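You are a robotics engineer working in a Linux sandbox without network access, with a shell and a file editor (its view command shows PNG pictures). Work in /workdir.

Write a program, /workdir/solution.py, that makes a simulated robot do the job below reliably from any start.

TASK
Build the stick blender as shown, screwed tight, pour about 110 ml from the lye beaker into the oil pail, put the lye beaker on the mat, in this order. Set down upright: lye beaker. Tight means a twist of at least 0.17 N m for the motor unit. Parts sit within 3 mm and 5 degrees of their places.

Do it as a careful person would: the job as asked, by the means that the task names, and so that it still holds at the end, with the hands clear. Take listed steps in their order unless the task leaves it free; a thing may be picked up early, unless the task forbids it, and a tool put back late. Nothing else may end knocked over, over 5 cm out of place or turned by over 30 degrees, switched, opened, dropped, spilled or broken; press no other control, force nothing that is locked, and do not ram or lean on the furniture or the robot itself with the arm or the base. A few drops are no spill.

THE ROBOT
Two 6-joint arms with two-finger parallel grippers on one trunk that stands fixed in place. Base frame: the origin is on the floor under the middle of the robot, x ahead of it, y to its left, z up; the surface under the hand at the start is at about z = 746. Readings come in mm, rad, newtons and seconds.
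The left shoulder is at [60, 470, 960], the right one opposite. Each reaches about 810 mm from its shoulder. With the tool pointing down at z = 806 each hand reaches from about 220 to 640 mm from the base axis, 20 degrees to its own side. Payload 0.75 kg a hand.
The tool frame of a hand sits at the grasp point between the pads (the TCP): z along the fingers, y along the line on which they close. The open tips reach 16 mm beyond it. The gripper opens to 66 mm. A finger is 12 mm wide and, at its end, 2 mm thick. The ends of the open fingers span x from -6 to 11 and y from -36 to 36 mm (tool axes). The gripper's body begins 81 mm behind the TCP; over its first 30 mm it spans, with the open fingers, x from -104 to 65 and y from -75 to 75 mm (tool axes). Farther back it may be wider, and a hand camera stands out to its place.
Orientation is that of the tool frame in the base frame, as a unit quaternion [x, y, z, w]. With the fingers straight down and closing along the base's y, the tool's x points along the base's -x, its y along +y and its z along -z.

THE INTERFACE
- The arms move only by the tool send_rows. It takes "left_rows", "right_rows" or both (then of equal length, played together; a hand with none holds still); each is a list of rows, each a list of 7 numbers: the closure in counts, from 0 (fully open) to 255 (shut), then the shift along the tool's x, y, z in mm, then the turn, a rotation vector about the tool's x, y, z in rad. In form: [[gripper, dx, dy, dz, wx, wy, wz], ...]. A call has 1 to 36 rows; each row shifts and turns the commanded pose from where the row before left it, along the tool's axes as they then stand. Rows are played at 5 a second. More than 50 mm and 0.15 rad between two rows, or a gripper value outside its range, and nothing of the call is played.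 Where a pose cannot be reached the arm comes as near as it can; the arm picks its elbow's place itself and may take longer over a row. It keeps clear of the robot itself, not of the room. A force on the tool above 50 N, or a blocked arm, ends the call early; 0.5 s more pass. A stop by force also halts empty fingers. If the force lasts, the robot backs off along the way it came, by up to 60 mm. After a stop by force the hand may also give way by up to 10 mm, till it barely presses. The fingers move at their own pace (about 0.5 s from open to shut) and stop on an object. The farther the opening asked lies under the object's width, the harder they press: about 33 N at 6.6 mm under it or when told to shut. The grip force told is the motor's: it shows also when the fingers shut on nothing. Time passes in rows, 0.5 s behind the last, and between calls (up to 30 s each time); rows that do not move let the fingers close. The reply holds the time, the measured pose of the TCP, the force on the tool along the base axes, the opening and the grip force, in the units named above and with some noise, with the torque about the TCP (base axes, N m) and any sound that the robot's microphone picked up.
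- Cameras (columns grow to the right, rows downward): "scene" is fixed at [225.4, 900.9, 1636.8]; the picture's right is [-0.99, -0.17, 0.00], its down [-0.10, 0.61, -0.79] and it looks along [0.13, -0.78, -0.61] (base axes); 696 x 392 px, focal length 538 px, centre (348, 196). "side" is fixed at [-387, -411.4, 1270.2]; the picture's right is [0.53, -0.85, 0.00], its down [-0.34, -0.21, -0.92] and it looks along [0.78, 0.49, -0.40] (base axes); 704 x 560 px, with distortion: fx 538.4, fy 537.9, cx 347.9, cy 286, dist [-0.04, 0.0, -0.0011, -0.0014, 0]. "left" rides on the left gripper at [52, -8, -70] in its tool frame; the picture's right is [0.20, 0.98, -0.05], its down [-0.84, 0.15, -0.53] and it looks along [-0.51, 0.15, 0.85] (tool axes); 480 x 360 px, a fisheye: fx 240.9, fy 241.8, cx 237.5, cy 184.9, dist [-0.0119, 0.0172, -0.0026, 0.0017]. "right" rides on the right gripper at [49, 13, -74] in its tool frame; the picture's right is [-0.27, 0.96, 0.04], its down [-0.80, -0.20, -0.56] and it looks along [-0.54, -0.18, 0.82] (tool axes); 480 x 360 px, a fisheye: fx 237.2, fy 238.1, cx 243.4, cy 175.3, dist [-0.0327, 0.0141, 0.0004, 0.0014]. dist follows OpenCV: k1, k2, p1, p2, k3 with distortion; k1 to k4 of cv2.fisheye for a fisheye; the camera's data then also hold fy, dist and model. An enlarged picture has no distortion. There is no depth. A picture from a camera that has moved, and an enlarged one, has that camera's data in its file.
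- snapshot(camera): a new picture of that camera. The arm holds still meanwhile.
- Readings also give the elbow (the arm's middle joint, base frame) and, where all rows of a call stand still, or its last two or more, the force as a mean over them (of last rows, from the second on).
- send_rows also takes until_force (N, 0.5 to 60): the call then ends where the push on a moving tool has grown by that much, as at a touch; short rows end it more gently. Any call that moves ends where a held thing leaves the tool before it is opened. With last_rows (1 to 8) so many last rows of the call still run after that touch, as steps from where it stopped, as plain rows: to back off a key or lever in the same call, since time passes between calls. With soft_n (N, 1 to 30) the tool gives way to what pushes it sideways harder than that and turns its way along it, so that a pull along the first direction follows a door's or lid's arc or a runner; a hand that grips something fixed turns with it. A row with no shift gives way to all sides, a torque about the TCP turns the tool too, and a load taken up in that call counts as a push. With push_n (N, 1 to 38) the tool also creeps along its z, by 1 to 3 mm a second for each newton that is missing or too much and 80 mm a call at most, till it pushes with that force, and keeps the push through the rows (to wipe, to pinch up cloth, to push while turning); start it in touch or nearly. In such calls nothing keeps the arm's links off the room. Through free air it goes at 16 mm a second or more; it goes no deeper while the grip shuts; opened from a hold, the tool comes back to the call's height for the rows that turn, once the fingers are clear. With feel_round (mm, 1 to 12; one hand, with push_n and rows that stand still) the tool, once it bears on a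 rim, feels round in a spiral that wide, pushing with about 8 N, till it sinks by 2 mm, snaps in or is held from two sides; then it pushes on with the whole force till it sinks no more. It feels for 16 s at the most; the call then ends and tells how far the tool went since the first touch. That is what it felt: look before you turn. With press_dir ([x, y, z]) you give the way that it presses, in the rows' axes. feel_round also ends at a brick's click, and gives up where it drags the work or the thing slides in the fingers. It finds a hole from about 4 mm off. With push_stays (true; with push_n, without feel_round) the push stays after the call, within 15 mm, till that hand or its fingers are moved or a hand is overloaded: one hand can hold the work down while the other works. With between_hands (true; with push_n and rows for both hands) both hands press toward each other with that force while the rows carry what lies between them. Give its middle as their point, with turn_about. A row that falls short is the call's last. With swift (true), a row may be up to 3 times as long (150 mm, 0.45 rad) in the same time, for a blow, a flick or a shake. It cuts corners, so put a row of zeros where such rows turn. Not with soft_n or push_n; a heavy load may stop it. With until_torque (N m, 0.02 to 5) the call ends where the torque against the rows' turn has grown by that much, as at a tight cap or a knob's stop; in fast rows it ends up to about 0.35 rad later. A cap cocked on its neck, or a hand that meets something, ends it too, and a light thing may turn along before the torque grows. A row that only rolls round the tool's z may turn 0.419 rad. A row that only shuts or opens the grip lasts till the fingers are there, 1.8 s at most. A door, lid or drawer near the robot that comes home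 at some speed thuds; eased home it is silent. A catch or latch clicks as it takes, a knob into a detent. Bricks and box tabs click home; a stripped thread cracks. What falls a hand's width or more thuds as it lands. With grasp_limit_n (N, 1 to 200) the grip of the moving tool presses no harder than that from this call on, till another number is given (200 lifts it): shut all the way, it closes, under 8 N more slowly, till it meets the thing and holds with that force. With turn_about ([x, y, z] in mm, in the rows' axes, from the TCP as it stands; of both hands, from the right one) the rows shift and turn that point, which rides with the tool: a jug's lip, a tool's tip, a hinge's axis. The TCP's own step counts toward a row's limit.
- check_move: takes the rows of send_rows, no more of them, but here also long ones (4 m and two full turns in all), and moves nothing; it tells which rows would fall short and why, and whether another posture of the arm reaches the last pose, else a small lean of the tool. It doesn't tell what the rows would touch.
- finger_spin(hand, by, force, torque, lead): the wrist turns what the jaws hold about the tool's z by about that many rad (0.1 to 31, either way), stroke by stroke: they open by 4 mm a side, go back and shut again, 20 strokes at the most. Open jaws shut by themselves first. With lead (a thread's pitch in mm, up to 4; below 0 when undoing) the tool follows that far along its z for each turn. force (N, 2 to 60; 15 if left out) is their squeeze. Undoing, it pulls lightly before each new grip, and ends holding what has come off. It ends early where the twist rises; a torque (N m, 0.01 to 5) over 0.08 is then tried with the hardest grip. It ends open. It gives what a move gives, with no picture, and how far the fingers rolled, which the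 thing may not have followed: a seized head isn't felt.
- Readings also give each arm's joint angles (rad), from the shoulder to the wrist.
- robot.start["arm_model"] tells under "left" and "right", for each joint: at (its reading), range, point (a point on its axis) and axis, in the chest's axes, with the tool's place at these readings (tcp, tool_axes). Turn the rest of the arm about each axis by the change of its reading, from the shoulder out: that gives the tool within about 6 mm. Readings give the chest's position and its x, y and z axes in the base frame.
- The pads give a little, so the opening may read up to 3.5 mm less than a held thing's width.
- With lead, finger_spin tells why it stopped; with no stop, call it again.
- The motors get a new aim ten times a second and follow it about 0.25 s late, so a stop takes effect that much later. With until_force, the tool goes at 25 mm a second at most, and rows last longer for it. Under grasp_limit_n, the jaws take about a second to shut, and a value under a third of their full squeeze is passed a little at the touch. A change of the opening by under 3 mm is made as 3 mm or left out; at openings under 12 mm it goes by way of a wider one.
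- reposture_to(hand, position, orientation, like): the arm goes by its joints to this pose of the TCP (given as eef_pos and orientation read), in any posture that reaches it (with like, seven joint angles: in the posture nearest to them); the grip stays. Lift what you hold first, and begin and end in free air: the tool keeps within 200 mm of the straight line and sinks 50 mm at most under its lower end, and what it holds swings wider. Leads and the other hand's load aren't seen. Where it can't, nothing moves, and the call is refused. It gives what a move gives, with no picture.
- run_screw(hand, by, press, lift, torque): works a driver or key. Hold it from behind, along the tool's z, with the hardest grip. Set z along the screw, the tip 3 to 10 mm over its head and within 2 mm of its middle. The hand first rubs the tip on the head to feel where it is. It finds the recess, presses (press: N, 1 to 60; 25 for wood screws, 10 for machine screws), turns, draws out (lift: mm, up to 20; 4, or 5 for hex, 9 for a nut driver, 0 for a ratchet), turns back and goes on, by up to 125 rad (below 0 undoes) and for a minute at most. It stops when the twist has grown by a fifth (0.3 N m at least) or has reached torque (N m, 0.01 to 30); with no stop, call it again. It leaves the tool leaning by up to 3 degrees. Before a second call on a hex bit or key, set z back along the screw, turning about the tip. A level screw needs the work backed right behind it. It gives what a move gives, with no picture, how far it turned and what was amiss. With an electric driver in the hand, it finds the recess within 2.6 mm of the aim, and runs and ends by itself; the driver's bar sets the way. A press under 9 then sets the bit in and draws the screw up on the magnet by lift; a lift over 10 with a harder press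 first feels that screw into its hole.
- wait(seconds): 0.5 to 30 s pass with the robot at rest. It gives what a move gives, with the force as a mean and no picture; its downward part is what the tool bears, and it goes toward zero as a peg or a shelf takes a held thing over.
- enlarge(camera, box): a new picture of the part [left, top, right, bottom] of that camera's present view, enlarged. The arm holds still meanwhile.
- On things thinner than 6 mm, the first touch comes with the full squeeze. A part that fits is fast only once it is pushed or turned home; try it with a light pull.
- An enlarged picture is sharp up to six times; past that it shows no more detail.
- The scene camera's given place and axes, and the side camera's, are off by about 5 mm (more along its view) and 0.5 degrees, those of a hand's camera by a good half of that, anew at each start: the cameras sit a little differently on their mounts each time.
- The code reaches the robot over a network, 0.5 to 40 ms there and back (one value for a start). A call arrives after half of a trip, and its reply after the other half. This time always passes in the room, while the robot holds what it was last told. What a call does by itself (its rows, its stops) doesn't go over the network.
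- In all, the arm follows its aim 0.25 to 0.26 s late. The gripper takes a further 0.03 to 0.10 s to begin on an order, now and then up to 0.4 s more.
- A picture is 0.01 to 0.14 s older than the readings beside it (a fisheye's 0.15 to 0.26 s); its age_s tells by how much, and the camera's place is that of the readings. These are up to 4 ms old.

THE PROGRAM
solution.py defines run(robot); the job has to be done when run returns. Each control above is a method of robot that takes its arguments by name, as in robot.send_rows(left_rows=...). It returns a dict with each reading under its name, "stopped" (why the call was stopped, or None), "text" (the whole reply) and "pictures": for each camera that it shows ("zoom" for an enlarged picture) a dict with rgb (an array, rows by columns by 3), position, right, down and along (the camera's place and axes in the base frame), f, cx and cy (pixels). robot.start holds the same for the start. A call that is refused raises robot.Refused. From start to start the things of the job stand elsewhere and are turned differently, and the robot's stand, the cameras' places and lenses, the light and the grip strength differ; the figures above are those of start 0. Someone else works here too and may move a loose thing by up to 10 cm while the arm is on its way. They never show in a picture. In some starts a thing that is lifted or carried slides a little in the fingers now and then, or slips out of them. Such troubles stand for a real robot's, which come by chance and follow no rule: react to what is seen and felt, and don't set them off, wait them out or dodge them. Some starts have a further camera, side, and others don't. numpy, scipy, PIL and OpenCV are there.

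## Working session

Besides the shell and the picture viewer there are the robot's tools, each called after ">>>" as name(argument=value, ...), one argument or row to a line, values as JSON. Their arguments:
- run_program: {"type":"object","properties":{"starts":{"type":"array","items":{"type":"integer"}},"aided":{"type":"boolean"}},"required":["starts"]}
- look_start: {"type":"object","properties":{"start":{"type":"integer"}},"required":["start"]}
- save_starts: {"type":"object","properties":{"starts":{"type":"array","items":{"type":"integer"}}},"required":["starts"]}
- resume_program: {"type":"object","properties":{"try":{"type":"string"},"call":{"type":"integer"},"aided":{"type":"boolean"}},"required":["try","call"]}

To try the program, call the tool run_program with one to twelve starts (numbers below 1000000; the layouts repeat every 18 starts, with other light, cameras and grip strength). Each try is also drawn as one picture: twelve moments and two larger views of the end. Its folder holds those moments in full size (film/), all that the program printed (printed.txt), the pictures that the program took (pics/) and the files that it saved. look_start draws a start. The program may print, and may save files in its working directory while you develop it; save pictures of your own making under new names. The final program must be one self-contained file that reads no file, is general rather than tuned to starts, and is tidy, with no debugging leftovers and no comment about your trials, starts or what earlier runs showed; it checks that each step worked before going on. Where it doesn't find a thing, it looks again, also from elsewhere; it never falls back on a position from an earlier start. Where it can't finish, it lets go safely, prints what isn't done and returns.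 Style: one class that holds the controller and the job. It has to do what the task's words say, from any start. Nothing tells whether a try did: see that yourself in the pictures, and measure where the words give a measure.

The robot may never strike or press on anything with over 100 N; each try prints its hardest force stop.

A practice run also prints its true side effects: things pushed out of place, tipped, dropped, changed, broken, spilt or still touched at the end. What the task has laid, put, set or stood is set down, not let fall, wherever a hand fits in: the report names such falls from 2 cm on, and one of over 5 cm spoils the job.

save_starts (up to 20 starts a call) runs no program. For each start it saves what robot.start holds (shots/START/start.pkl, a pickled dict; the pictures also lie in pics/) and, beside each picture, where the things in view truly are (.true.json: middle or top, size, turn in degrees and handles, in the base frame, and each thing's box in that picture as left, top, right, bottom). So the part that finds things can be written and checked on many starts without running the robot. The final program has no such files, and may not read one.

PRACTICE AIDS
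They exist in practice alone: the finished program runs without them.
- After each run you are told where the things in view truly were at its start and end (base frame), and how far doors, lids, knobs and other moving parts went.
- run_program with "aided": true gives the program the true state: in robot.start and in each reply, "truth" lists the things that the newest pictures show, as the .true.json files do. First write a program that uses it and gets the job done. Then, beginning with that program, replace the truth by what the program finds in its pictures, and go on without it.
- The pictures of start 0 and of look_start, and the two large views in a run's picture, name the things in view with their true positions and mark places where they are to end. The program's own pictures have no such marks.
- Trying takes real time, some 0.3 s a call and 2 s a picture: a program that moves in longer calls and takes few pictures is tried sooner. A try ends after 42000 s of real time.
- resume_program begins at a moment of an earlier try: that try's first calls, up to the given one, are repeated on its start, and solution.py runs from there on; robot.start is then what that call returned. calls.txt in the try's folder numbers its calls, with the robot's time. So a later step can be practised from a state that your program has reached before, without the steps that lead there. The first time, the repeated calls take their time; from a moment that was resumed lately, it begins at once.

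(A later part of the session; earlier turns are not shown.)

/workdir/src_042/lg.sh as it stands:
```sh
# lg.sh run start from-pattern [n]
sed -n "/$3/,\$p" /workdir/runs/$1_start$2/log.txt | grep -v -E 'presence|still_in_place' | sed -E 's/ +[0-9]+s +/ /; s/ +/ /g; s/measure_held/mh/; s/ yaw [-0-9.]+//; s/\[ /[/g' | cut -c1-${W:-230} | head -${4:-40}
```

```bash
cd /workdir/src && sed -n '/=== coupling/,/=== motor/p' ../runs/044_start122/log.txt | sed -E 's/ +[0-9]+s +/ /; s/ +/ /g' | cut -c1-210; grep -n '!!' ../runs/044_start122/log.txt | cut -c1-300
```

```text
237 mount =========== coupling 049_mount.pkl
237 choose_grasp coupling margin 6.0 left cost 1.03 pitch 0.90 q [ 0.61 0.2 2.36 2.34 -1.09 -0.63]
243 presence coupling 0.45/0.47 n=3 052
250 presence coupling 0.33/0.47 n=3 055
250 still_in_place coupling [324.8 479.1 9.4] tilt 0.0 | true-est [-1. 0.7 0.6] tilt 0 yaw -30.0 
257 close_on False gap 0.0 
261 choose_grasp coupling margin 6.0 left cost 1.03 pitch 0.90 q [ 0.61 0.2 2.36 2.34 -1.08 -0.63]
268 presence coupling 0.01/0.47 n=3 058
278 find coupling True 059
278 find_again coupling [322.2 489.8 9.4] tilt 0.0 | true-est [-0.4 -0. 0.6] tilt 0 yaw -45.0 
278 still_in_place coupling [322.2 489.8 9.4] tilt 0.0 | true-est [-0.4 -0. 0.6] tilt 0 yaw -45.0 
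278 choose_grasp coupling margin 6.0 left cost 1.03 pitch 0.90 q [ 0.68 0.15 2.43 2.27 -1.02 -0.66]
284 presence coupling 0.36/0.47 n=3 062
291 presence coupling 0.38/0.47 n=3 065
291 still_in_place coupling [322.6 489.2 9.4] tilt 0.0 | true-est [-0.8 0.7 0.6] tilt 0 yaw -45.0 
301 close_on False gap 0.0 
305 choose_grasp coupling margin 6.0 left cost 1.03 pitch 0.90 q [ 0.68 0.15 2.43 2.27 -1.02 -0.66]
312 presence coupling 0.03/0.47 n=3 068
322 find coupling True 069
322 find_again coupling [308.4 494.8 9.4] tilt 0.0 | true-est [-0.5 1. 0.6] tilt 0 yaw -79.0 
322 still_in_place coupling [308.4 494.8 9.4] tilt 0.0 | true-est [-0.5 1. 0.6] tilt 0 yaw -79.0 
322 choose_grasp coupling margin 6.0 left cost 1.03 pitch 0.90 q [ 0.69 0.19 2.37 2.38 -1.11 -0.59]
328 presence coupling 0.35/0.47 n=3 072
335 presence coupling 0.38/0.47 n=3 075
335 still_in_place coupling [308.9 494.7 9.4] tilt 0.0 | true-est [-1. 1.1 0.6] tilt 0 yaw -79.0 
344 close_on False gap 0.0 
348 PRINT trouble: the coupling cannot be taken
348 at ['attempt', 'mount', 'insert', 'pick']
348 free_hands =========== 076_free_hands.pkl
351 mount =========== coupling 077_mount.pkl
351 choose_grasp coupling margin 6.0 left cost 1.03 pitch 0.90 q [ 0.69 0.19 2.37 2.38 -1.11 -0.59]
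357 presence coupling 0.04/0.47 n=3 080
367 find coupling True 081
367 find_again coupling [310.3 520. 9.4] tilt 0.0 | true-est [-0.5 -0.2 0.6] tilt 0 yaw -35.0 
367 still_in_place coupling [310.3 520. 9.4] tilt 0.0 | true-est [-0.5 -0.2 0.6] tilt 0 yaw -35.0 
367 choose_grasp coupling margin 6.0 left cost 1.03 pitch 0.90 q [ 0.8 0.17 2.39 2.34 -1.08 -0.62]
373 presence coupling 0.39/0.47 n=3 084
380 presence coupling 0.40/0.47 n=3 087
380 still_in_place coupling [310.7 519.9 9.4] tilt 0.0 | true-est [-0.9 -0.1 0.6] tilt 0 yaw -35.0 
387 close_on False gap 0.0 
391 choose_grasp coupling margin 6.0 left cost 1.03 pitch 0.90 q [ 0.79 0.18 2.39 2.34 -1.07 -0.62]
398 presence coupling 0.00/0.47 n=3 090
408 find coupling True 091
408 find_again coupling [301. 619.4 9. ] tilt 90.0 | true-est [-0.5 1.2 -0. ] tilt 90 yaw -85.0 
408 still_in_place coupling [301. 619.4 9. ] tilt 90.0 | true-est [-0.5 1.2 -0. ] tilt 90 yaw -85.0 
408 choose_grasp coupling margin 1.0 left cost 1.58 pitch 0.05 q [ 0.62 0.02 2.39 -0.11 0.65 -2.59]
414 presence coupling 0.43/0.47 n=3 093
421 presence coupling 0.45/0.47 n=3 095
421 still_in_place coupling [301.5 619.2 9. ] tilt 90.0 | true-est [-1. 1.4 -0. ] tilt 90 yaw -85.0 
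440 measure_held n=4 pad [-8.1 -2.8 13.9] coupling [461.2 246.7 202.8] tilt 1.4 | true-est [ 0.2 -1.2 1.2] tilt 1 yaw -175.0 096 foot [ 7.9 5.6 41.8] 
446 measure_held n=4 pad [-5.7 -3.4 14.9] coupling [453. 241.6 186.4] tilt 0.7 | true-est [ 1.4 -1.1 1.6] tilt 1 yaw -175.0 097 foot [ 0.8 0.6 25.4] 
452 lower 6.6 
457 measure_held n=4 pad [-7.4 -3.9 14.6] coupling [454.2 240.5 168.5] tilt 1.0 | true-est [ 0.2 -1. 0.5] tilt 2 yaw -174.0 098 foot [ 1.6 -1.5 7.5] 
463 !! send_rows None ['heard: snap']
465 click_home True max F 20 at [ 0.5 0.2 -0.1] 
475 check_seat 0.3 coupling [452.2 242.3 161.3] tilt 0.2 | true-est [ 0.2 -0.8 0.7] tilt 3 yaw -174.0 099
478 mount =========== motor 100_mount.pkl
17:159  533s    !! send_rows None ["left hand out of reach, approached as far as the arm can: row 13 (row 13: the arm can't take that pose from this posture; short by 12.0 mm and 0.07 rad)"]
78:463  867s    !! send_rows None ['heard: snap']
114:832 1415s    !! send_rows None ['heard: snap']
```

```bash
cd /workdir/src && cat p4_see.py
```

```text
    # --------------------------------------------------------------------------------------- seeing

    def look(self, camera, target, width):
        """An enlarged picture of a place, as a list that is empty if the camera does not point there."""
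        posture = self.posture()
        seen = apply(inv(self.camera_pose(camera, camera.mount, posture)), target[None])[0]
        angle = np.arctan2(norm(seen[:2]), seen[Z])
        pixel = camera.centre + camera.focal * unit(seen[:2]) * (angle if camera.fisheye else np.tan(angle))
        if angle > 0.95 or (pixel < 0).any() or (pixel > camera.size).any():
            return []
        half = np.clip(camera.focal * np.arctan(width / 2 / norm(seen)), camera.size[1] / 12, camera.size[0] / 4)
        pixel = np.clip(pixel, half + 1, camera.size - half - 1)
        if not self.at_rest:
            self.pause()
        box = [*(pixel - half).tolist(), *(pixel + half).tolist()]
        picture = self.call("enlarge", camera=camera.name, box=box)["pictures"]["zoom"]
        look = develop(picture)
        look.camera, look.mount, look.posture = camera, self.mount_of(camera.arm, picture), self.posture()
        look.slack = np.zeros(6)
        return [look]

    def vantages(self, arm, target, distances, pitches):
        """Free postures from which a hand's camera faces a target, and the camera's places in them."""
        low, high = zip((-np.pi, np.pi), pitches, (-1.2, 1.2), distances)
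        azimuth, pitch, roll, distance = self.random.uniform(low, high, (4000, 4)).T
        gaze = shift(target) @ heading(azimuth, pitch, roll) @ shift(np.outer(-distance, UP))
        tools = gaze @ turn(Y, GAZE) @ shift(-place(self.cameras[arm.name].mount))
        q = self.joints(arm, tools, 1)
        easy = np.flatnonzero(strain(q) < 0.5)[:600]
        free = easy[self.room(arm, q[easy]) > TRAVEL_ROOM] if len(easy) else easy
        return q[free], place(gaze)[free]

    def fixed_cameras(self):
        return [camera for camera in self.cameras.values() if not camera.arm]

    def glance(self, target, width, arms):
        """Pictures of a place from the fixed cameras and those of the given arms."""
        cameras = self.fixed_cameras() + [self.cameras[arm.name] for arm in arms]
        return [look for camera in cameras for look in self.look(camera, target, width)]

    def watch(self, arm, points, pitches):
        """Brings a hand's camera to where it sees the points past the other arm, and from another side than that."""
        other, target = self.other(arm), points.mean(0)
        postures, eyes = self.vantages(arm, target, (190, 480), pitches)
        if len(postures):
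            posture = {other.name: Record(q=[other.q, *other.sweep][-1], gap=other.gap)}
            aside = abs(np.cross(unit((eyes - target) * [1, 1, 0]), unit(self.tool(other)[:3, Z] * [1, 1, 0]))[:, Z])
            efforts = strain(postures) + 0.15 * norm(postures - arm.q, axis=1)
            merits = aside - norm(eyes - target, axis=1) / 400 - efforts
            shortlist = np.argsort(-merits)[:80]
            best = max(shortlist, key=lambda i: merits[i] - 3 * self.hidden(points, eyes[i], posture).mean())
            self.travel(arm, postures[best])

    def overlook(self, arm, thing, near):
        """Brings a hand near a posture, but above all loose things and to where its camera sees one of them."""
        target = self.middle(thing)
        postures, eyes = self.vantages(arm, target, (240, 430), (0.7, 1.45))
        if not len(postures):
            raise RuntimeError(f"the {arm.name} hand gets no view of the {thing.name}")
        too_low = np.maximum(CRUISE_HEIGHT - self.height(arm, postures), 0)
        shortlist = np.argsort(norm((postures - near) * JOINT_LEVERS, axis=1) + 20 * too_low)[:12]
        self.travel(arm, postures[min(shortlist, key=lambda i: self.hidden(target[None], eyes[i], {}, thing)[0])])

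    def look_past_arms(self, best_shares):
        """Pictures from the fixed cameras of those parts of the work area that show better than they have so far."""
        looks, patch = [], lattice(np.arange(-120, 121, 40))
        for camera, spot in itertools.product(self.fixed_cameras(), SURVEY_SPOTS):
            eye = place(self.camera_pose(camera, camera.mount, {}))
            share = 1 - self.hidden(spot + patch, eye, self.posture()).mean()
            if share > best_shares.get((camera.name, *spot), 0) + 0.15:
                best_shares[(camera.name, *spot)] = share
                looks += self.look(camera, spot, 330)
        return looks

    def tour(self, arms):
        """Pictures of the whole work area from all cameras, the hands' from postures that differ widely."""
        best_shares = {}
        looks = self.look_past_arms(best_shares)
        for arm in arms:
            self.park(arm)
        for arm in arms:
            target = np.array([430, 40 + SHOULDERS[arm.name][Y] / 8, 0])
            postures, _ = self.vantages(arm, target, (380, 560), (0.65, 1.4))
            stations = [postures[0]]
            while len(stations) < 6:
                apart = norm((postures[:, None] - stations) / postures.std(0), axis=-1)
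                stations.append(postures[apart.min(1).argmax()])
            while stations:
                self.travel(arm, stations.pop(norm((stations - arm.q) * JOINT_LEVERS, axis=1).argmin()))
                looks += [look for spot in SURVEY_SPOTS for look in self.look(self.cameras[arm.name], spot, 380)]
                looks += self.look_past_arms(best_shares)
            self.park(arm)
        return looks

    def hidden(self, points, eye, posture, besides=None):
        """Which of the points the robot or a thing hides from the eye."""
        hidden = np.zeros(len(points), bool)
        for hand, arm in posture.items():
            hidden |= behind_balls(points, eye, self.balls(self.arms[hand], arm.q, arm.gap), BODY.radius)
        rise = (PLATFORM[1, Z] - self.table.value - points[:, Z]) / (eye[Z] - points[:, Z])
        hidden |= (rise > 0) & (rise < 1) & (points[:, X] + rise * (eye[X] - points[:, X]) < PLATFORM[1, X])
        for thing in self.things.values():
            if thing is besides or thing.name == "beaker":
                continue
            inside = apply(inv(self.shape_frame(thing)), np.vstack([points, eye]))
            middle, rays = UP * thing.form.height / 2 - inside[-1], unit(inside[:-1] - inside[-1])
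            reach = np.hypot(thing.form.radius + 3, thing.form.height / 2)
            near = np.flatnonzero(middle @ middle - (rays @ middle) ** 2 < reach ** 2)
            if len(near):
                hidden[near] |= hides(thing.form, inside[near], inside[-1], swell=2)
        return hidden

    def sight(self, look, thing):
        """The edge points of a thing that a picture should show, or None."""
        camera, frame = self.look_pose(look), self.shape_frame(thing)
        seen = inv(camera) @ frame
        middle = apply(seen, UP[None] * thing.form.height / 2)[0]
        if middle[Z] < 5 or not near_frame(look, middle, 1.5 * thing.form.extent):
            return None
        points, directions = outline(thing.form, place(inv(seen)), np.sqrt(thing.form.extent) / 2)
        shown = in_frame(look, project(look, apply(seen, points)))
        shown[shown] = ~self.hidden(apply(frame, points[shown]), place(camera), look.posture, besides=thing)
        return Record(look=look, points=points[shown], directions=directions[shown]) if shown.sum() > 5 else None

    def fit(self, looks, things, reaches, shared=(), slack=SLACK):
        """Adjusts the things' poses, and the shared unknowns, till their outlines lie on the pictures' edges.

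        Each round looks for edges within one of the reaches (mm). Gives each thing's share of edges found.
        """
        sights = [(i, k, sight) for i, look in enumerate(looks) for k, thing in enumerate(things)
                  for sight in [self.sight(look, thing)] if sight]
        unknowns = [*shared, *(thing.nudge for thing in things)]
        slots = [(numbers, i) for numbers in unknowns for i in np.flatnonzero(numbers.spread)]
        spread = np.array([numbers.spread[i] for numbers, i in slots])
        count = len(slots)

        def state():
            cameras = inv(np.array([self.look_pose(look) for look in looks]))
            return cameras[:, None] @ np.array([self.shape_frame(thing) for thing in things])

        seen, rates, found = state(), [], np.zeros((len(things), 2))
        for (numbers, i), change in zip(slots, spread * 1e-4):
            numbers.value[i] += change
            motion = (state() @ inv(seen) - IDENTITY) / change
            rates.append(motion[..., [X, Y, Z, Z, X, Y], [3, 3, 3, Y, Z, X]])  # as a shift and a turn
            numbers.value[i] -= change
        rates = np.stack(rates, -1)
        for reach in reaches:
            slacks = np.array([look.slack for look in looks])
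            trust = 1 / (1 + ((slacks / slack) ** 2).sum(1, keepdims=True) / 20)
            prior = np.append(spread ** -2, trust / slack ** 2)
            normal = np.diag(prior)
            pull = -prior * np.append([numbers.value[i] - numbers.expected[i] for numbers, i in slots], slacks)
            found[:] = 0
            for i, k, sight in sights:
                jacobian, offsets, weights, agreement = edge_equations(sight, seen[i, k], reach)
                chain = np.hstack([rates[i, k], np.eye(6)])
                columns = np.append(np.arange(count), count + 6 * i + np.arange(6))
                normal[np.ix_(columns, columns)] += chain.T @ (jacobian.T * weights @ jacobian) @ chain
                pull[columns] += (weights * offsets) @ jacobian @ chain
                found[k] += agreement.sum(), len(agreement)
            change = np.linalg.solve(normal, pull)
            for (numbers, i), amount in zip(slots, change):
                numbers.value[i] += amount
            for look, amount in zip(looks, change[count:].reshape(-1, 6)):
                look.slack = look.slack + amount
            seen = state()
        return found[:, 0] / (found[:, 1] + 10)

    def open_cells(self, look, thing):
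        """A coarse map of the parts of a picture where neither the robot nor a known thing would hide a thing."""
        camera = self.look_pose(look)
        rows, columns = (np.arange(CELL / 2, extent + CELL, CELL) for extent in look.size[::-1])
        pixels = np.column_stack(grid(rows, columns)[::-1])
        rays = unit(np.column_stack([(pixels - look.centre) / look.focal, np.ones(len(pixels))])) @ camera[:3, :3].T
        if thing.holder or thing.seated:
            depths = norm(self.middle(thing) - place(camera))
        else:
            depths = camera[Z, 3] / np.maximum(-rays[:, Z:], 0.05)
        hidden = self.hidden(place(camera) + rays * depths, place(camera), look.posture, thing)
        return cv2.dilate(hidden.reshape(len(rows), -1).astype(np.uint8), None) == 0

    def views(self, looks, thing):
        return [(look, inv(self.look_pose(look)), self.open_cells(look, thing)) for look in looks]

    def support(self, thing, views, pose, offsets, blur, unseen=0.0):
        """How well the pictures' edges bear out a thing at a pose, for each of a list of shifts of that pose.

        Where little of the thing would show, the result tends to the value of unseen.
        """
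        frame, doubt = self.shape_frame(thing, pose), 0.2 + 0.03 * len(views)
        total, weight = np.zeros((2, len(offsets)))
        for look, into, cells in views:
            seen = into @ frame
            middle = apply(seen, UP[None] * thing.form.height / 2)[0]
            if middle[Z] < 30 or not near_frame(look, middle, thing.form.extent + abs(offsets).max()):
                continue
            points, directions = outline(thing.form, place(inv(seen)), thing.form.extent / 7 + 3)
            points = apply(seen, points)
            normals = edge_normals(look, points, directions @ seen[:3, :3].T)
            pixels = project(look, points + (offsets @ into[:3, :3].T)[:, None])
            framed = in_frame(look, pixels)
            cell = (pixels * framed[..., None] / CELL).astype(int)
            shown = framed & cells[cell[..., 1], cell[..., 0]]
            total += (edge_support(look, pixels, normals, blur * look.focal / middle[Z]) * shown).mean(1)
            weight += shown.mean(1)
            doubt = doubt + 0.2 * (framed ^ shown).mean(1)
        return (total + unseen * doubt) / (weight + doubt)

    def search(self, thing, looks, stance, yaws, area, heights=(0.0,)):
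        """The likeliest pose of a thing in an area, with its support as the score.

        The stance is its pose at the origin, and yaws is the range of turns about the vertical that look different.
        """
        views, extent = self.views(looks, thing), thing.form.extent
        stride = 4 + extent / 9

        def best_near(spot, yaw, tile, views):
            pose = shift(spot) @ turn(Z, yaw) @ stance
            scores = self.support(thing, views, pose, tile, stride / 2)
            offset = tile[scores.argmax()]
            return Record(score=scores.max(), spot=spot + offset, yaw=yaw, pose=shift(offset) @ pose)

        tile = lattice((np.arange(12) - 5.5) * stride, heights)
        tiles = [np.mean(ends) + 12 * stride * (np.arange(count) - (count - 1) / 2)
                 for ends, count in zip(area.T, np.ceil(np.ptp(area, axis=0) / (12 * stride)))]
        some_views = [views[i] for i in self.random.permutation(len(views))[:28]]
        finds = [best_near([x, y, 0], yaw, tile, some_views)
                 for yaw, x, y in zip(*grid(np.arange(yaws[0], yaws[1] + 1e-3, 2 * stride / extent), *tiles))]
        for keep in (8, 4):
            stride /= 2.5
            ticks = np.arange(-4, 5) * stride
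            tile = lattice(ticks, ticks[2:-2] * 1.5 if len(heights) > 1 else 0)
            turns = ticks[3:-3] * 1.7 / extent if yaws[1] > yaws[0] else [0]
            finds = [ranked(best_near(find.spot, find.yaw + more, tile, views) for more in turns)[0]
                     for find in ranked(finds)[:keep]]
        return ranked(finds)[0]

    def new_thing(self, name):
        scale = self.kit_scale if name in KIT else unknown([0.05 if name == "leaflet" else 0], 1.0)
        return Record(name=name, form=SHAPES[name], scale=scale, clarity=0.3 if name == "beaker" else 0.4,
                      false_alarms=0, ground=0.0, holder=None, seated=False, fast=False, dropped=False, lost=False)

    @staticmethod
    def put(thing, pose, spread, holder=None):
        """Notes where a thing is, and how freely a fit may shift and turn it along its own axes."""
        thing.pose, thing.nudge, thing.holder = pose, unknown(spread), holder

    def put_on_table(self, thing, pose):
        upright = STANDING if thing.form.slab is None else SQUARE
        self.put(thing, pose, LEANING if thing.name == "leaflet" else upright if abs(pose[Z, Z]) > 0.5 else LYING)

    def find(self, thing, looks, area):
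        """Searches an area of the table for a thing and, if it is there, notes its pose."""
        if thing.name == "leaflet":
            stance, yaws = LEAFLET_STANCE, (-0.5, 0.5)
        else:
            stance, yaws = shift(UP * thing.ground), (0, 0 if thing.form.slab is None else np.pi / 2)
        best = self.search(thing, looks, stance, yaws, area)
        if thing.name == "motor" or thing.name in KIT[1:] and (thing.dropped or best.score < 0.7 * thing.clarity):
            toppled = [self.search(thing, looks, lying_stance(thing.form, thing.scale.value), (0, 2 * np.pi), area)]
            if thing.name != "rod":
                toppled.append(self.search(thing, looks, end_for_end(thing.form, thing.scale.value), (0, 0), area))
            if ranked(toppled)[0].score > best.score * (1.05 if thing.dropped else 1.5):
                best = ranked(toppled)[0]
        if best.score < 0.5 * thing.clarity:
            return False
        self.put_on_table(thing, self.dark_end_first(thing, looks, best.pose) if thing.name == "motor" else best.pose)
        self.things[thing.name], thing.lost = thing, False
        return True

    def dark_end_first(self, thing, looks, pose):
        """The pose of the motor, turned end for end if the dark band of its foot shows at the other end."""
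        frame, contrast = self.shape_frame(thing, pose), 0.0
        for look in looks:
            camera = self.look_pose(look)
            facing = unit(place(inv(frame) @ camera) * [1, 1, 0]) * thing.form.radius
            points = apply(frame, facing + np.outer([7, thing.form.height - 7], UP))
            pixels = project(look, apply(inv(camera), points))
            if in_frame(look, pixels).all() and not self.hidden(points, place(camera), look.posture, thing).any():
                contrast += np.diff(colours_at(look, pixels)[:, 0])[0]
        return pose if contrast >= 0 else pose @ end_for_end(thing.form, thing.scale.value)

    def presence(self, thing, looks, unseen=0.0):
        """The support for a thing where it is thought to be, give or take a little."""
        offsets = lattice(np.arange(-2, 3))
        return self.support(thing, self.views(looks, thing), self.pose(thing), offsets, 0.8, unseen).max()

    def calibration(self):
        """The unknowns of the robot, the table and the kit."""
        return [self.table, self.kit_scale, *(camera.error for camera in self.cameras.values()),
                *(numbers for arm in self.arms.values() for numbers in (arm.offsets, arm.base, arm.sag))]

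    def align_on_pail(self, looks):
        """Calibrates roughly: the pail is found in each picture by itself, then all are made to agree."""
        pail = self.new_thing("pail")
        finds = [self.search(pail, [look], IDENTITY, (0, 0), WORK_AREA, np.arange(-48, 49, 16)) for look in looks]
        places, scores = np.array([place(find.pose) for find in finds]), np.array([find.score for find in finds])
        centre = np.median(places[np.argsort(-scores)[:15]], axis=0) * [1, 1, 0]
        self.put(pail, shift(centre), STANDING)
        chosen = np.flatnonzero((scores > 0.33) & (norm(places - centre, axis=1) < 110))
        for i in chosen:
            looks[i].slack[:3] = (places[i] - centre) @ self.look_pose(looks[i])[:3, :3]
        for looseness in (30, 6, 2):
            self.fit([looks[i] for i in chosen], [pail], [4, 3, 3, 2], self.calibration(), SLACK * looseness)
        for look in looks:
            look.slack = np.zeros(6)
        self.things["pail"] = pail
        return self.fit(looks, [pail], [5, 4, 3, 2, 2], self.calibration(), SLACK * 2)[0]

    def size_kit(self, looks):
        """Finds the kit's scale from the jig."""
        jig, scales, finds, scores = self.new_thing("jig"), np.arange(0.88, 1.13, 0.02), [], []
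        for scale in scales[3:-1:3]:
            self.kit_scale.value[0] = scale
            finds.append(self.search(jig, looks, IDENTITY, (0, np.pi / 2), WORK_AREA))
        views = self.views(looks, jig)
        for scale in scales:
            self.kit_scale.value[0] = scale
            scores.append(self.support(jig, views, ranked(finds)[0].pose, lattice(np.arange(-5, 6)), 0.8).max())
        self.kit_scale.value[0] = scales[np.argmax(scores)]

    def align_camera(self, camera, looks):
        """Pans and tilts a fixed camera's estimate to where all the things together match its pictures best."""
        looks, pose = [look for look in looks if look.camera is camera], self.camera_pose(camera, camera.mount, {})
        turns = lattice(np.arange(-16, 17) * 0.002)
        scores = 0
        for look in looks:
            look.slack = np.zeros(6)
        for thing in self.things.values():
            offsets = np.cross(turns @ pose[:3, :3].T, self.middle(thing) - place(pose))
            scores += self.support(thing, self.views(looks, thing), self.pose(thing), offsets, 2.0)
        camera.error.value[3:] -= turns[scores.argmax()]

    def survey(self):
        """Finds all the things and calibrates the arms and cameras on them."""
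        looks = self.tour(self.arms.values())
        self.things = {}
        for numbers in self.calibration():
            numbers.value[:] = numbers.expected
        self.align_on_pail(looks)
        self.size_kit(looks)
        for thing in map(self.new_thing, SURVEY_ORDER):
            if not self.find(thing, looks, LEAFLET_AREA if thing.name == "leaflet" else WORK_AREA):
                raise RuntimeError(f"the {thing.name} is not found")
            if thing.name == "leaflet":
                self.fit(looks, [thing], [8, 6, 4, 3, 2], [thing.scale])
            elif thing.name in ("jig", "shaft", "motor"):
                self.calibrate(looks, [4, 3, 3, 2, 1.5])
        for camera in self.fixed_cameras():
            self.align_camera(camera, looks)
        self.calibrate(looks, [3, 2, 1.5, 1, 1, 0.7, 0.7])
        for thing in self.things.values():
            thing.clarity = self.presence(thing, looks)
        level = self.level_in(self.things["beaker"], looks, np.arange(56, 90, 0.1)) - MENISCUS["beaker"]
        self.fill = volume("beaker", BEAKER_FLOOR, level)
        self.put(self.things["jig"], self.pose(self.things["jig"]), FIXED)
        self.things["jig"].seated = self.things["leaflet"].seated = True
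        self.floor = 0.0

    def calibrate(self, looks, reaches):
        things = [thing for thing in self.things.values() if thing.name != "leaflet"]
        self.fit(looks, things, reaches, self.calibration())

    def refine(self, looks, names):
        """Fits some things, and the arms as they now stand, to new pictures."""
        drifts = [arm.drift for arm in self.arms.values()]
        self.fit(looks, [self.things[name] for name in names], [3, 2.5, 2, 1.5, 1, 0.7, 0.5, 0.5], drifts)

    def find_again(self, arm, thing):
        """Looks for a thing that has gone from its place: first round that place, then all over the table."""
        spot, looks = self.middle(thing) * [1, 1, 0], []
        del self.things[thing.name]
        floor, self.floor = self.floor, thing.form.height * thing.scale.value[0]
        try:
            postures, eyes = self.vantages(arm, spot, (330, 520), (0.7, 1.4))
            visited = [spot + UP * 400]
            for _ in range(min(4, len(postures))):
                best = (norm(eyes[:, None] - visited, axis=-1).min(1) - 60 * norm(postures - arm.q, axis=1)).argmax()
                visited.append(eyes[best])
                self.travel(arm, postures[best])
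                looks += self.glance(spot + UP * 40, 380, [arm])
                if len(visited) > 2 and self.find(thing, looks, spot[:2] + [[-130], [130]]):
                    break
            else:
                looks = self.tour([free for free in self.arms.values() if not free.held])
                if not self.find(thing, looks, WORK_AREA):
                    raise RuntimeError(f"the {thing.name} is nowhere to be seen")
        finally:
            self.things[thing.name], self.floor = thing, floor
        self.fit(looks, [thing], [2, 1.5, 1, 1])

    def still_in_place(self, arm, thing, width):
        """Checks with a free hand that a thing and its loose neighbours have not been moved; finds those that have."""
        arms = [other for other in self.arms.values() if other is arm or other.held]
        looks = self.glance(self.middle(thing), width, arms)
        near = [other for other in self.things.values()
                if not other.seated and not other.holder and norm(self.middle(other) - self.middle(thing)) < 250]
        gone = [other for other in near if self.presence(other, looks, float(other is not thing))
                < 0.45 * other.clarity / max(1, other.false_alarms)]
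        for other in gone:
            before = self.middle(other)
            self.find_again(arm, other)
            other.false_alarms += norm(self.middle(other) - before) < 6
        if not gone:
            self.refine(looks, [thing.name, "jig"])
        return not gone

    def find_in_hand(self, thing, looks):
        """Notes how a held thing has slid or swung between the pads."""
        tool, views, pose = self.tool(thing.holder), self.views(looks, thing), self.pose(thing)
        pads = tool @ shift(PAD)

        def best_near(swing, slide, tile, blur):
            swung = pads @ turn(Y, swing) @ inv(pads) @ pose
            scores = self.support(thing, views, swung, (slide + tile) @ swung[:3, :3].T, blur)
            scores -= 0.002 * norm(slide + tile, axis=1) + 0.15 * abs(swing)
            slide = slide + tile[scores.argmax()]
            return Record(score=scores.max(), swing=swing, slide=slide, pose=swung @ shift(slide))

        coarse = np.column_stack(grid(np.arange(-10, 11, 2), 0, np.arange(-24, 25, 2)))
        fine = np.column_stack(grid(np.arange(-3, 4), np.arange(-2, 3), np.arange(-3, 4))) * 0.8
        finds = ranked(best_near(swing, 0, coarse, 1.3) for swing in np.arange(-10, 11) * 0.035)
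        finds = ranked(best_near(find.swing + more, find.slide, fine, 0.6)
                       for find in [*finds[:3], Record(swing=0, slide=0)] for more in np.arange(-2, 3) * 0.012)
        self.put(thing, inv(tool) @ finds[0].pose, HELD, thing.holder)

    def measure_held(self, thing, below):
        """Looks at a held thing and at the things below it from all sides, and fits them."""
        size = thing.form.height * thing.scale.value[0]
        looks = self.glance(self.middle(thing) - UP * 30, size + 100, self.arms.values())
        if not self.grips(thing.holder, thing):
            raise RuntimeError(f"the {thing.name} has left the hand")
        self.find_in_hand(thing, looks)
        self.refine(looks, [thing.name, *below])

    def level_in(self, vessel, looks, levels):
        """At which of the levels the edge of the liquid shows on a vessel's wall."""
        heights, angles = grid(levels, SPINS)
        points = bore(vessel.name, heights)[:, None] * spoke(angles) + np.outer(heights, UP)
        total, weight = np.zeros((2, len(levels)))
        for look in [look for look in looks if self.sight(look, vessel)]:
            camera = self.look_pose(look)
            seen = inv(camera) @ self.pose(vessel)
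            pixels = project(look, apply(seen, points))
            normals = edge_normals(look, apply(seen, points), spoke(angles + np.pi / 2) @ seen[:3, :3].T)
            if vessel.name == "beaker":  # it is clear, but for its red print
                redness = colours_at(look, pixels)[:, 1].reshape(len(levels), -1)
                covered = cv2.dilate(np.uint8(redness > np.median(redness) + 6), np.ones((41, 3))).ravel() > 0
            else:
                covered = hides(vessel.form, points, place(inv(seen)))
            shown = in_frame(look, pixels) & ~covered
            shown[shown] = ~self.hidden(apply(self.pose(vessel), points[shown]), place(camera), look.posture, vessel)
            total += (edge_support(look, pixels, normals, 0.5) * shown).reshape(len(levels), -1).sum(1)
            weight += shown.reshape(len(levels), -1).sum(1)
        support = np.convolve(total / (weight + 0.15 * weight.max() + 10), np.hanning(19), "same")
        if vessel.name == "beaker":  # and is unlikely to hold far more than the dose
            support *= np.linspace(1, 0.5, len(levels))
        self.profile = support / 9
        return levels[support.argmax()]
```

```bash
cd /workdir/src && grep -E 'measure_held|choose_grasp|survey' ../runs/044_start122/log.txt | sed -E 's/ +[0-9]+s +/ /; s/ +/ /g' | cut -c1-150; for s in 92 93 94 95 96 97 98 99 100 104 116; do echo $s $(grep -E 'measure_held' ../runs/044_start$s/log.txt | sed -E 's/ +/ /g; s/\[ /[/g; s/.*pad (\[[^]]*\]) ([a-z]+).*/\2\1/' | awk -F'[' '!s[$1]++'); done
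```

```text
89 survey errors [0.3 0.1 0.5 0.4 0.2 0.1 0.3 0.4]
89 survey scale 0.942 jig [453. 242.] clarity [0.54 0.54 0.66 0.46 0.4 0.5 0.34 0.41 0.47 0.32] 
89 choose_grasp rod margin 6.0 left cost 0.25 pitch 0.90 q [-0.66 -0.14 2.35 0.44 1.38 -2.45]
120 measure_held n=4 pad [ -0.5 -3. 109.6] rod [454.6 236.2 125.3] tilt 0.5 | true-est [-0.1 -0.8 0.7] tilt 0 yaw -25.0 032 foot [ 1.9 -6.3 34.1] 
126 measure_held n=4 pad [ -0.9 -3.3 110.8] rod [451. 242.4 111.3] tilt 0.4 | true-est [-0.6 0.1 1.7] tilt 1 yaw -25.0 033 foot [-1.4 0.2 20. ] 
138 measure_held n=4 pad [ -1. -2.9 109.7] rod [453.5 241.9 91.5] tilt 0.4 | true-est [-0.1 -0.5 0.5] tilt 0 yaw -26.0 034 foot [0.4 0.3 0.3] 
152 choose_grasp shaft margin 6.0 left cost 0.51 pitch 0.60 q [ 0.8 0.29 2.18 2.06 -1.3 -0.68]
185 measure_held n=4 pad [ 7.1 -3.7 69.8] shaft [457.2 246.2 255.8] tilt 2.2 | true-est [-0.8 -1.7 1.2] tilt 2 yaw 38.0 045 foot [ 5.5 5.5 174.9] 
191 measure_held n=4 pad [ 6.7 -3.9 69.5] shaft [451.3 242.3 243.5] tilt 0.5 | true-est [-0.9 -0.8 0.5] tilt 1 yaw 38.0 046 foot [ -1.3 -0.5 162.5] 
223 measure_held n=4 pad [ 7.1 -3.3 69.4] shaft [451.9 242.7 81. ] tilt 0.4 | true-est [-0.5 -0.2 1. ] tilt 0 yaw 38.0 047 foot [-0.2 0.1 0.2] 
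237 choose_grasp coupling margin 6.0 left cost 1.03 pitch 0.90 q [ 0.61 0.2 2.36 2.34 -1.09 -0.63]
261 choose_grasp coupling margin 6.0 left cost 1.03 pitch 0.90 q [ 0.61 0.2 2.36 2.34 -1.08 -0.63]
278 choose_grasp coupling margin 6.0 left cost 1.03 pitch 0.90 q [ 0.68 0.15 2.43 2.27 -1.02 -0.66]
305 choose_grasp coupling margin 6.0 left cost 1.03 pitch 0.90 q [ 0.68 0.15 2.43 2.27 -1.02 -0.66]
322 choose_grasp coupling margin 6.0 left cost 1.03 pitch 0.90 q [ 0.69 0.19 2.37 2.38 -1.11 -0.59]
351 choose_grasp coupling margin 6.0 left cost 1.03 pitch 0.90 q [ 0.69 0.19 2.37 2.38 -1.11 -0.59]
367 choose_grasp coupling margin 6.0 left cost 1.03 pitch 0.90 q [ 0.8 0.17 2.39 2.34 -1.08 -0.62]
391 choose_grasp coupling margin 6.0 left cost 1.03 pitch 0.90 q [ 0.79 0.18 2.39 2.34 -1.07 -0.62]
408 choose_grasp coupling margin 1.0 left cost 1.58 pitch 0.05 q [ 0.62 0.02 2.39 -0.11 0.65 -2.59]
440 measure_held n=4 pad [-8.1 -2.8 13.9] coupling [461.2 246.7 202.8] tilt 1.4 | true-est [ 0.2 -1.2 1.2] tilt 1 yaw -175.0 096 foot [ 7.9 5.6 41.8] 
446 measure_held n=4 pad [-5.7 -3.4 14.9] coupling [453. 241.6 186.4] tilt 0.7 | true-est [ 1.4 -1.1 1.6] tilt 1 yaw -175.0 097 foot [ 0.8 0.6 25.4] 
457 measure_held n=4 pad [-7.4 -3.9 14.6] coupling [454.2 240.5 168.5] tilt 1.0 | true-est [ 0.2 -1. 0.5] tilt 2 yaw -174.0 098 foot [ 1.6 -1.5 7.5] 
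478 choose_grasp motor margin 6.0 left cost 1.36 pitch 0.05 q [-0.5 -0.08 2.43 -0.1 0.7 -2.68]
507 measure_held n=4 pad [-5.2 -4. 62.3] motor [459. 245.8 260.8] tilt 1.7 | true-est [ 0.4 -1.3 1.2] tilt 2 yaw 174.0 105 foot [ 6.2 4.9 66.4] 
513 measure_held n=4 pad [-5.2 -4.5 62.7] motor [452.2 241.9 246.6] tilt 0.5 | true-est [ 0.2 -1.4 1.4] tilt 1 yaw 174.0 106 foot [ 0.2 -0.4 52.2] 
530 measure_held n=4 pad [-4.8 -4.7 63.1] motor [452.3 242.7 198.3] tilt 0.6 | true-est [ 0.1 -1.3 0.7] tilt 0 yaw 174.0 107 foot [ 0.2 -0.4 3.9] 
635 choose_grasp body margin 6.0 left cost 0.31 pitch 0.35 q [-0.06 -0.05 2.32 -1.75 0.84 2.2 ]
664 measure_held n=3 pad [ -4.8 4. 170.1] body [336.1 140.9 195.1] tilt 1.8 117 foot [-113.9 -98.3 60.9] true [([343.0, 142.0, 895.0], 2), ([343.0, 14
748 measure_held n=3 pad [ -2. 0.6 170.8] body [446.2 245.6 174.9] tilt 1.9 119 foot [-9.7 6. 40.7] true [([451.0, 247.0, 874.0], 2), ([451.0, 247.0, 
753 measure_held n=3 pad [ -2.2 -0.3 170.3] body [452.8 242.2 162.2] tilt 0.2 120 foot [-0.1 0.3 28. ] true [([459.0, 243.0, 862.0], 0), ([459.0, 243.
770 measure_held n=3 pad [ -2.1 -0.9 169.7] body [453.7 241.2 134.6] tilt 0.2 121 foot [ 0.9 -0.8 0.3] true [([459.0, 242.0, 839.0], 0), ([460.0, 242.
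784 choose_grasp battery margin 6.0 left cost 0.32 pitch 0.60 q [ 0.43 0.48 2.02 2.16 -1.37 -0.61]
815 measure_held n=4 pad [ 1.6 1.9 34.4] battery [456.5 243.9 309.2] tilt 0.2 | true-est [-0.1 -1.4 1.8] tilt 0 yaw 119.0 126 foot [ 3.3 1.8 41.8] 
821 measure_held n=4 pad [ 2.7 2.5 34.6] battery [452.9 241. 293.6] tilt 0.5 | true-est [-0.5 -1.5 1.4] tilt 1 yaw 119.0 127 foot [-0.2 -1.5 26.2] 
837 measure_held n=4 pad [ 5.2 -2.6 35. ] battery [453.8 241.6 266.8] tilt 0.4 | true-est [-0.4 -2.1 1.2] tilt 0 yaw 119.0 128 foot [-0.1 0.2 -0.6] 
851 choose_grasp beaker margin 6.0 right cost 1.84 pitch 0.30 q [ 0.52 0.68 1.8 1.51 1.2 -2.45]
884 measure_held n=4 pad [ 0.9 -0.1 53.9] beaker [480.2 75.3 192.4] tilt 1.5 | true-est [-0.4 -1.6 -0.4] tilt 2 yaw -134.0 139 
912 measure_held n=4 pad [ 1.2 0.4 53.6] beaker [560.5 -90.5 167.6] tilt 0.3 | true-est [-0.3 -1.4 -0.6] tilt 1 yaw -115.0 146 
92 rod[0.1 -1.7 114.1] shaft[0.5 -1.8 66.2] coupling[-0.2 1.5 12.2] motor[2. -1.8 67.4] battery[-0.4 -1.6 31.7] beaker[-1. 1.2 55.5]
93 rod[-0.7 -0. 114.5] shaft[0.2 0.1 67.2] coupling[0.6 -0. 14.1] motor[-0.8 -0.1 68.7] battery[0.3 0.4 31.7] beaker[0.8 0.2 55.5]
94 rod[-0.4 -1.1 119.2] shaft[-0.6 -0.8 68.7] coupling[1. 0.3 15.5] motor[-0.7 -1.1 70. ] battery[0.4 -0.9 32.3] beaker[3.3 1.1 54.6]
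95 rod[0.2 1. 119. ] shaft[-0.1 0.7 68.9] coupling[0.8 0.3 14.7] motor[-1.4 0.4 71.2] battery[1.1 0.5 32.7] beaker[-1.6 -0.2 54.4]
96 coupling[-1.4 -0.7 13.4] rod[-0. -0.8 117.1] shaft[-1. -0.7 70.2] motor[-0.2 -0.7 71.5] battery[0.4 -0.9 32.9] beaker[1.5 -1. 58.5]
97 rod[1.5 1.1 110.2] shaft[-0.7 0.6 65.8] coupling[-0.2 0.8 12.6] motor[-0.4 0.8 67.3] battery[0.1 0.8 29.8] beaker[0.4 0.2 55.9]
98 rod[-1.3 -0.8 121.3] shaft[-0.3 -1.1 72. ] coupling[1.2 -0.7 14.4] motor[-0.1 -1. 71.8] body[1.3 -0.2 195.6] battery[1.5 -0.6 33.7] beaker[-2.7 1.2 54.7]
99 rod[0.8 -0.2 106.9] shaft[1.9 -0.1 63. ] coupling[-1.2 -0.4 10.5] motor[-0.7 -0.2 64.3] battery[-0.5 -0.3 28.5] beaker[-1. 0.3 56.2]
100 rod[0.1 0.2 127.8] shaft[-1. -0.1 63.6] coupling[-0.2 -0.2 13. ] motor[-0.6 -0.2 65.1] battery[-1.4 0.3 29.5] beaker[0.3 -1.5 55.5]
104 rod[-0.7 -0.4 108.3] shaft[-0.6 -0.3 63.4] coupling[0.8 -0.4 12.5] motor[0.5 -0.2 65.4] body[-0.4 -0.2 175.3] battery[0. -0.4 28.8] beaker[-1.3 -0.1 56.3]
116 rod[-2. -0.5 121.5] shaft[0.2 -0.4 72. ] coupling[-0.7 -0.5 14.9] motor[-0.2 -0.2 73.4] body[1.1 0.6 197.1] battery[0.2 -0.4 34.6] beaker[0.6 0.1 56.9]
```

```bash
cd /workdir/src && cat p1_geo.py | sed -n 60,198p; cat ol.py; cat cl.py
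```

```text
def apply(pose, points):
    """The points (n x 3) of a frame as seen from outside it."""
    return points @ np.swapaxes(pose[..., :3, :3], -1, -2) + pose[..., None, :3, 3]


def place(pose):
    return pose[..., :3, 3]


def heading(azimuth, pitch, roll=0.0):
    """A tool that points along the azimuth and down by the pitch; with no roll its camera is below it."""
    return turn(Z, azimuth) @ turn(Y, np.pi / 2 + pitch) @ turn(Z, roll)


def grid(*axes):
    """All combinations of the values, as one array for each axis."""
    return [values.ravel() for values in np.meshgrid(*axes, indexing="ij")]


def lattice(ticks, heights=0.0):
    """The points that have one of the ticks as x and as y, and one of the heights."""
    return np.column_stack(grid(ticks, ticks, heights))


def spoke(angle):
    return np.stack([np.cos(angle), np.sin(angle), 0 * angle], -1)


def balls_apart(centres, radii, others, other_radii):
    """The least distance between two sets of balls."""
    products = centres @ np.swapaxes(others, -1, -2)
    squares = (centres ** 2).sum(-1)[..., None] + (others ** 2).sum(-1)[..., None, :] - 2 * products
    return (np.sqrt(abs(squares)) - radii[:, None] - other_radii).min((-1, -2))


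def unknown(spread, expected=0.0):
    """Numbers to be estimated, with what is expected of them beforehand."""
    spread = np.array(spread, float)
    return Record(value=expected + 0 * spread, expected=expected + 0 * spread, spread=spread)


# --------------------------------------------------------------------------------------- the robot

SHOULDERS = {"left": np.array([60.0, 470.0, 960.0]), "right": np.array([60.0, -470.0, 960.0])}
UPPER_ARM, FOREARM, HAND, ELBOW_KINK = 305.85, 300.0, 199.7, 0.19595
JOINT_AXES = [Z, Y, Y, Z, Y, Z]
JOINT_LOW = np.array([-1.75, -1.1, 0.55, -2.9, -1.72, -2.9])
JOINT_HIGH = np.array([1.75, 1.19, 2.8, 2.9, 1.95, 2.9])
LINK_WEIGHTS = [(1, 7.85, [0, 0, 199]), (2, 7.36, [0, 0, 180]), (5, 7.36, [-15, 0, -115])]
SOFTNESS = np.array([5, 3.7, 1.6, 12, 8, 10]) * 1e-3  # how far a joint trails its aim, per N m
FRICTION = np.array([3.5, 11.5, 7, 3, 4, 4.5]) * 1e-3  # how far it trails by friction
LOADED_FRICTION = np.array([0, 1.2, 0, 0, 0, 0]) * 1e-3  # the same, per N m
EASY_LIFT = 9.9  # N m: a shoulder cannot raise much more than this
OPENING = 66.0
PAD = np.array([3.0, 0.0, 9.5])  # the middle of the flat pads, in the tool frame
FINGERTIP = np.array([3.0, 0.0, 16.0])
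PLATFORM = np.array([[-400, -700, 790], [181, 700, 836]])  # two corners, in the base frame


def body_balls():
    """Balls that cover an arm: link, centre in that link's frame, radius, and the jaw that carries them."""
    balls = [(0, 0, 0, -95, 75, 0)]
    balls += [(1, -0.2 * z, 0, z, 42, 0) for z in range(0, 300, 48)]
    balls += [(2, 0, 0, z, 48 if z < 100 else 36, 0) for z in range(0, 301, 43)]
    balls += [(4, 0, 0, z, 33, 0) for z in (35, 70)]
    balls += [(5, x, y, -81, 20, 0) for x in (-12, 12) for y in (-62, -31, 0, 31, 62)]
    balls += [(5, -42, 0, -120, 28, 0), (5, -82, 0, -124, 33, 0), (5, 53, 0, -79, 22, 0)]
    finger = [(4.5, 3, 14.5, 5), (6, 4, 7, 5), (0, 4, 7, 5), (2, 6, -2, 9), (6, 10, -15, 9), (-4, 10, -15, 9),
              (7, 14, -31, 12), (-7, 14, -31, 12), (15, 16, -51, 15), (-11, 16, -51, 15)]
    balls += [(5, x, y * jaw, z, radius, jaw) for jaw in (-1, 1) for x, y, z, radius in finger]
    balls = np.array(balls, float)
    return Record(link=balls[:, 0].astype(int), centre=balls[:, 1:4], radius=balls[:, 4], jaw=balls[:, 5])


BODY = body_balls()


def link_frames(q):
    """The frames of the six links, seen from the shoulder; the last is the tool's."""
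    frames = [turn(Z, q[..., 0])]
    frames.append(frames[-1] @ turn(Y, q[..., 1] + ELBOW_KINK))
    frames.append(frames[-1] @ shift(UP * UPPER_ARM) @ turn(Y, q[..., 2] - ELBOW_KINK))
    frames.append(frames[-1] @ shift(UP * FOREARM) @ turn(Z, q[..., 3]))
    frames.append(frames[-1] @ turn(Y, q[..., 4]))
    frames.append(frames[-1] @ shift(UP * HAND) @ turn(Z, q[..., 5]))
    return np.stack(frames, -3)


def tool_frame(q):
    return link_frames(q)[..., 5, :, :]


def joints_for(tool, bend):
    """The joints that give a tool frame, with the wrist bent to the side of bend; NaN out of reach."""
    x, y, z = np.moveaxis(place(tool) - HAND * tool[..., :3, Z], -1, 0)
    cosine = (x * x + y * y + z * z - UPPER_ARM ** 2 - FOREARM ** 2) / (2 * UPPER_ARM * FOREARM)
    elbow = np.arccos(np.where(abs(cosine) < 1, cosine, np.nan))
    waist = np.arctan2(y, x)
    lean = np.arctan2(np.hypot(x, y), z) - np.arctan2(FOREARM * np.sin(elbow), UPPER_ARM + FOREARM * cosine)
    wrist = turn(Y, -lean - elbow) @ turn(Z, -waist) @ tool
    return np.stack([waist, lean - ELBOW_KINK, elbow + ELBOW_KINK,
                     np.arctan2(bend * wrist[..., Y, Z], bend * wrist[..., X, Z]),
                     bend * np.arccos(np.clip(wrist[..., Z, Z], -1, 1)),
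                     np.arctan2(bend * wrist[..., Z, Y], -bend * wrist[..., Z, X])], -1)


def joint_axes(frames):
    return np.stack([frames[..., joint, :3, axis] for joint, axis in enumerate(JOINT_AXES)], -2)


def torques(frames, force, link=5, point=(0, 0, 0)):
    """What a force on a point of a link puts on the joints, in N m."""
    levers = apply(frames[..., link, :, :], np.array([point])) - place(frames)
    moments = levers @ np.cross(np.eye(3), force)
    return (joint_axes(frames) * moments).sum(-1) * (np.arange(6) <= link) / 1000


def weight_torques(q, load):
    frames = link_frames(q)
    return sum(torques(frames, -UP * weight, link, point) for link, weight, point in LINK_WEIGHTS + [(5, load, PAD)])


def read_joints(reply, hand):
    """The joints of a reply, refined by its finer reading of the TCP."""
    mirror = -np.sign(SHOULDERS[hand][Y])
    q = np.delete(reply[hand + "_joint angles"], 2) * [mirror, 1, 1, mirror, 1, mirror]
    frames = link_frames(q)
    rates = np.cross(joint_axes(frames), place(frames[5]) - place(frames))
    miss = reply[hand + "_eef_pos"] - SHOULDERS[hand] - place(frames[5])
    return q + np.linalg.solve(rates @ rates.T + 250 ** 2 * np.eye(6), rates @ miss)


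def strain(q):
    """How awkward a posture is: small in mid-range, infinite past a limit or with the wrist straight."""
    spare = np.concatenate([q - JOINT_LOW, JOINT_HIGH - q, abs(q[..., 4:5]) - 0.3], -1)
    return np.where((spare > 0).all(-1), (np.maximum(1 - spare / 0.35, 0) ** 2).sum(-1), np.inf)

"""offline helpers"""
import os; os.environ['OMP_NUM_THREADS']=os.environ['OPENBLAS_NUM_THREADS']='1'
import sys,pickle,glob,json,time,functools; sys.path.insert(0,'/workdir/dev')
from PIL import Image
from main import *
from mont import mont
from plot import plot
cv2.setNumThreads(1); np.set_printoptions(precision=2,suppress=True,linewidth=200)
NAMES={'rod':'beater rod','shaft':'blender shaft','coupling':'drive coupling','motor':'motor unit','battery':'battery pack','beaker':'lye beaker','pail':'oil pail','mat':'mat'}
@functools.lru_cache(None)
def zooms(d): return sorted(glob.glob(d+'/pics/*zoom.png'),key=lambda f:int(os.path.basename(f).split('_')[0]))
def pic(l):
    f=zooms(l.file[0])[l.file[1]]; d=json.load(open(f[:-3]+'json')); d['rgb']=np.array(Image.open(f).convert('RGB')); return d
def revive(o,seen=None):
    if isinstance(o,(list,tuple)): [revive(x) for x in o]
    elif isinstance(o,dict): [revive(x) for x in o.values()]
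    elif isinstance(o,Record) and hasattr(o,'file') and not hasattr(o,'fields'): vars(o).update(vars(develop(pic(o))))
def load(f,pics=True):
    st,extra,T,n=pickle.load(open(f,'rb')); j=BlenderJob.__new__(BlenderJob); vars(j).update(st)
    for a in j.arms.values(): vars(a).setdefault('drift',unknown(np.radians([0.1, 0.1, 0.1, 0.6, 0.4, 0.3])))
    for t in [*j.things.values(),*[e for e in extra if hasattr(e,'form')]]: vars(t).setdefault('dropped',False); t.form=SHAPES[t.name]
    if pics: revive([extra,getattr(j,'looks',[])])
    return j,extra,T
def survey_of(s): return load(glob.glob(f'/workdir/runs/02[56]_start{s}/st/*end.pkl')[0])
def draw(j,l,things=None,k=1):
    im=cv2.resize(pic(l)['rgb'],None,fx=k,fy=k)
    for t in (j.things.values() if things is None else things):
        s=j.sight(l,t)
        if s is None: continue
        for u in project(l,apply(inv(j.look_pose(l))@j.shape_frame(t),s.points)): cv2.circle(im,tuple(((u+.5)*k*16-8).astype(int).tolist()),16,(255,0,255),-1,cv2.LINE_AA,4)
    return im
def fitin(im,w=480,h=480):
    k=min(w/im.shape[1],h/im.shape[0]); return cv2.resize(im,None,fx=k,fy=k,interpolation=cv2.INTER_AREA)
def show(ims,cols=4,w=480): mont([fitin(i,w,w) for i in ims],'/workdir/dev/m.png',cols)
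def crop(j,l,t,w=200,over=False,pad=1.25):
    seen=inv(j.look_pose(l))@j.shape_frame(t); m=apply(seen,UP[None]*t.form.height/2)[0]; d=unit(m); up=seen[:3,2] if abs(unit(seen[:3,2])@d)<.999 else seen[:3,0]; r=unit(np.cross(d,up)); dn=np.cross(d,r)
    e=np.hypot(t.form.radius,t.form.height/2)*pad; a=np.linspace(-e,e,w); P=m+a[None,:,None]*r+a[:,None,None]*dn
    im=cv2.remap(pic(l)['rgb'],np.ascontiguousarray(project(l,P),np.float32),None,cv2.INTER_CUBIC)
    s=j.sight(l,t)
    if over and s:
        Y=apply(seen,s.points); Y=Y/(Y@d)[:,None]*norm(m)
        for u in (np.c_[Y@r,Y@dn]/e+1)/2*(w-1): cv2.circle(im,tuple((u*16).astype(int).tolist()),12,(255,0,255),-1,cv2.LINE_AA,4)
    return im
def rings(j,t,L,zs,rf,far=False):
    a=np.linspace(0,2*np.pi,48,endpoint=False); S=0; W=0
    for l in L:
        if not j.sight(l,t): continue
        cam=j.look_pose(l); fr=j.shape_frame(t); seen=inv(cam)@fr; z,b=grid(zs,a); r=rf(z); Q=np.c_[r*np.cos(b),r*np.sin(b),z]; P=apply(seen,Q)
        n=edge_normals(l,P,np.c_[-np.sin(b),np.cos(b),0*b]@seen[:3,:3].T); u=project(l,P); ok=in_frame(l,u)&~hides(t.form,Q,place(inv(seen)))
        S=S+(edge_support(l,u,n,.5)*ok).reshape(len(zs),-1).sum(1); W=W+ok.reshape(len(zs),-1).sum(1)
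    return np.convolve(S/(W+20),np.ones(5)/5,'same')
def relook(j,d,n):
    """rebuild the look for picture n, taken in the job's present posture"""
    l=Record(file=(d,n)); p=pic(l); vars(l).update(vars(develop(p))); l.posture=j.posture(); l.slack=np.zeros(6)
    l.camera=min(j.cameras.values(),key=lambda c:norm(place(j.camera_pose(c,c.mount,l.posture))+UP*j.table.value-p['position'])); l.mount=j.mount_of(l.camera.arm,p); return l
def unroll(j,l,t,zs,rf,angles):
    seen=inv(j.look_pose(l))@j.shape_frame(t); e=place(inv(seen)); z,a=np.meshgrid(zs[::-1],angles+np.arctan2(e[1],e[0]),indexing='ij')
    P=rf(z)[...,None]*spoke(a)+z[...,None]*UP
    return cv2.remap(pic(l)['rgb'],np.ascontiguousarray(project(l,apply(seen,P.reshape(-1,3))).reshape(z.shape+(2,)),np.float32),None,cv2.INTER_CUBIC)
from ol import *
def calls(run,s,a,b,hand,step=1,only=None):
    d=f'/workdir/runs/{run}_start{s}'; C=pickle.load(open(d+'/calls.pkl','rb')); j=load(glob.glob(d+'/st/*end.pkl')[0],False)[0]; arm=j.arms[hand]; arm.load=0
    for n,c,r,A in [c for c in C if a<=c[0]<=b and c[1]!='enlarge'][::step]:
        q,aim=A[hand]; print(n,c[0],place(j.tool(arm,q)@shift(PAD)).round(1),'F',np.round(r[hand+'_contact_force']),'gap',r[hand+'_finger_gap'],*(('q',q,'aim-q',(1000*(aim-q)).round()) if only is None else ()))
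if __name__=='__main__': calls(sys.argv[1],*map(int,sys.argv[2:5]),sys.argv[5],*map(int,sys.argv[6:]))
```

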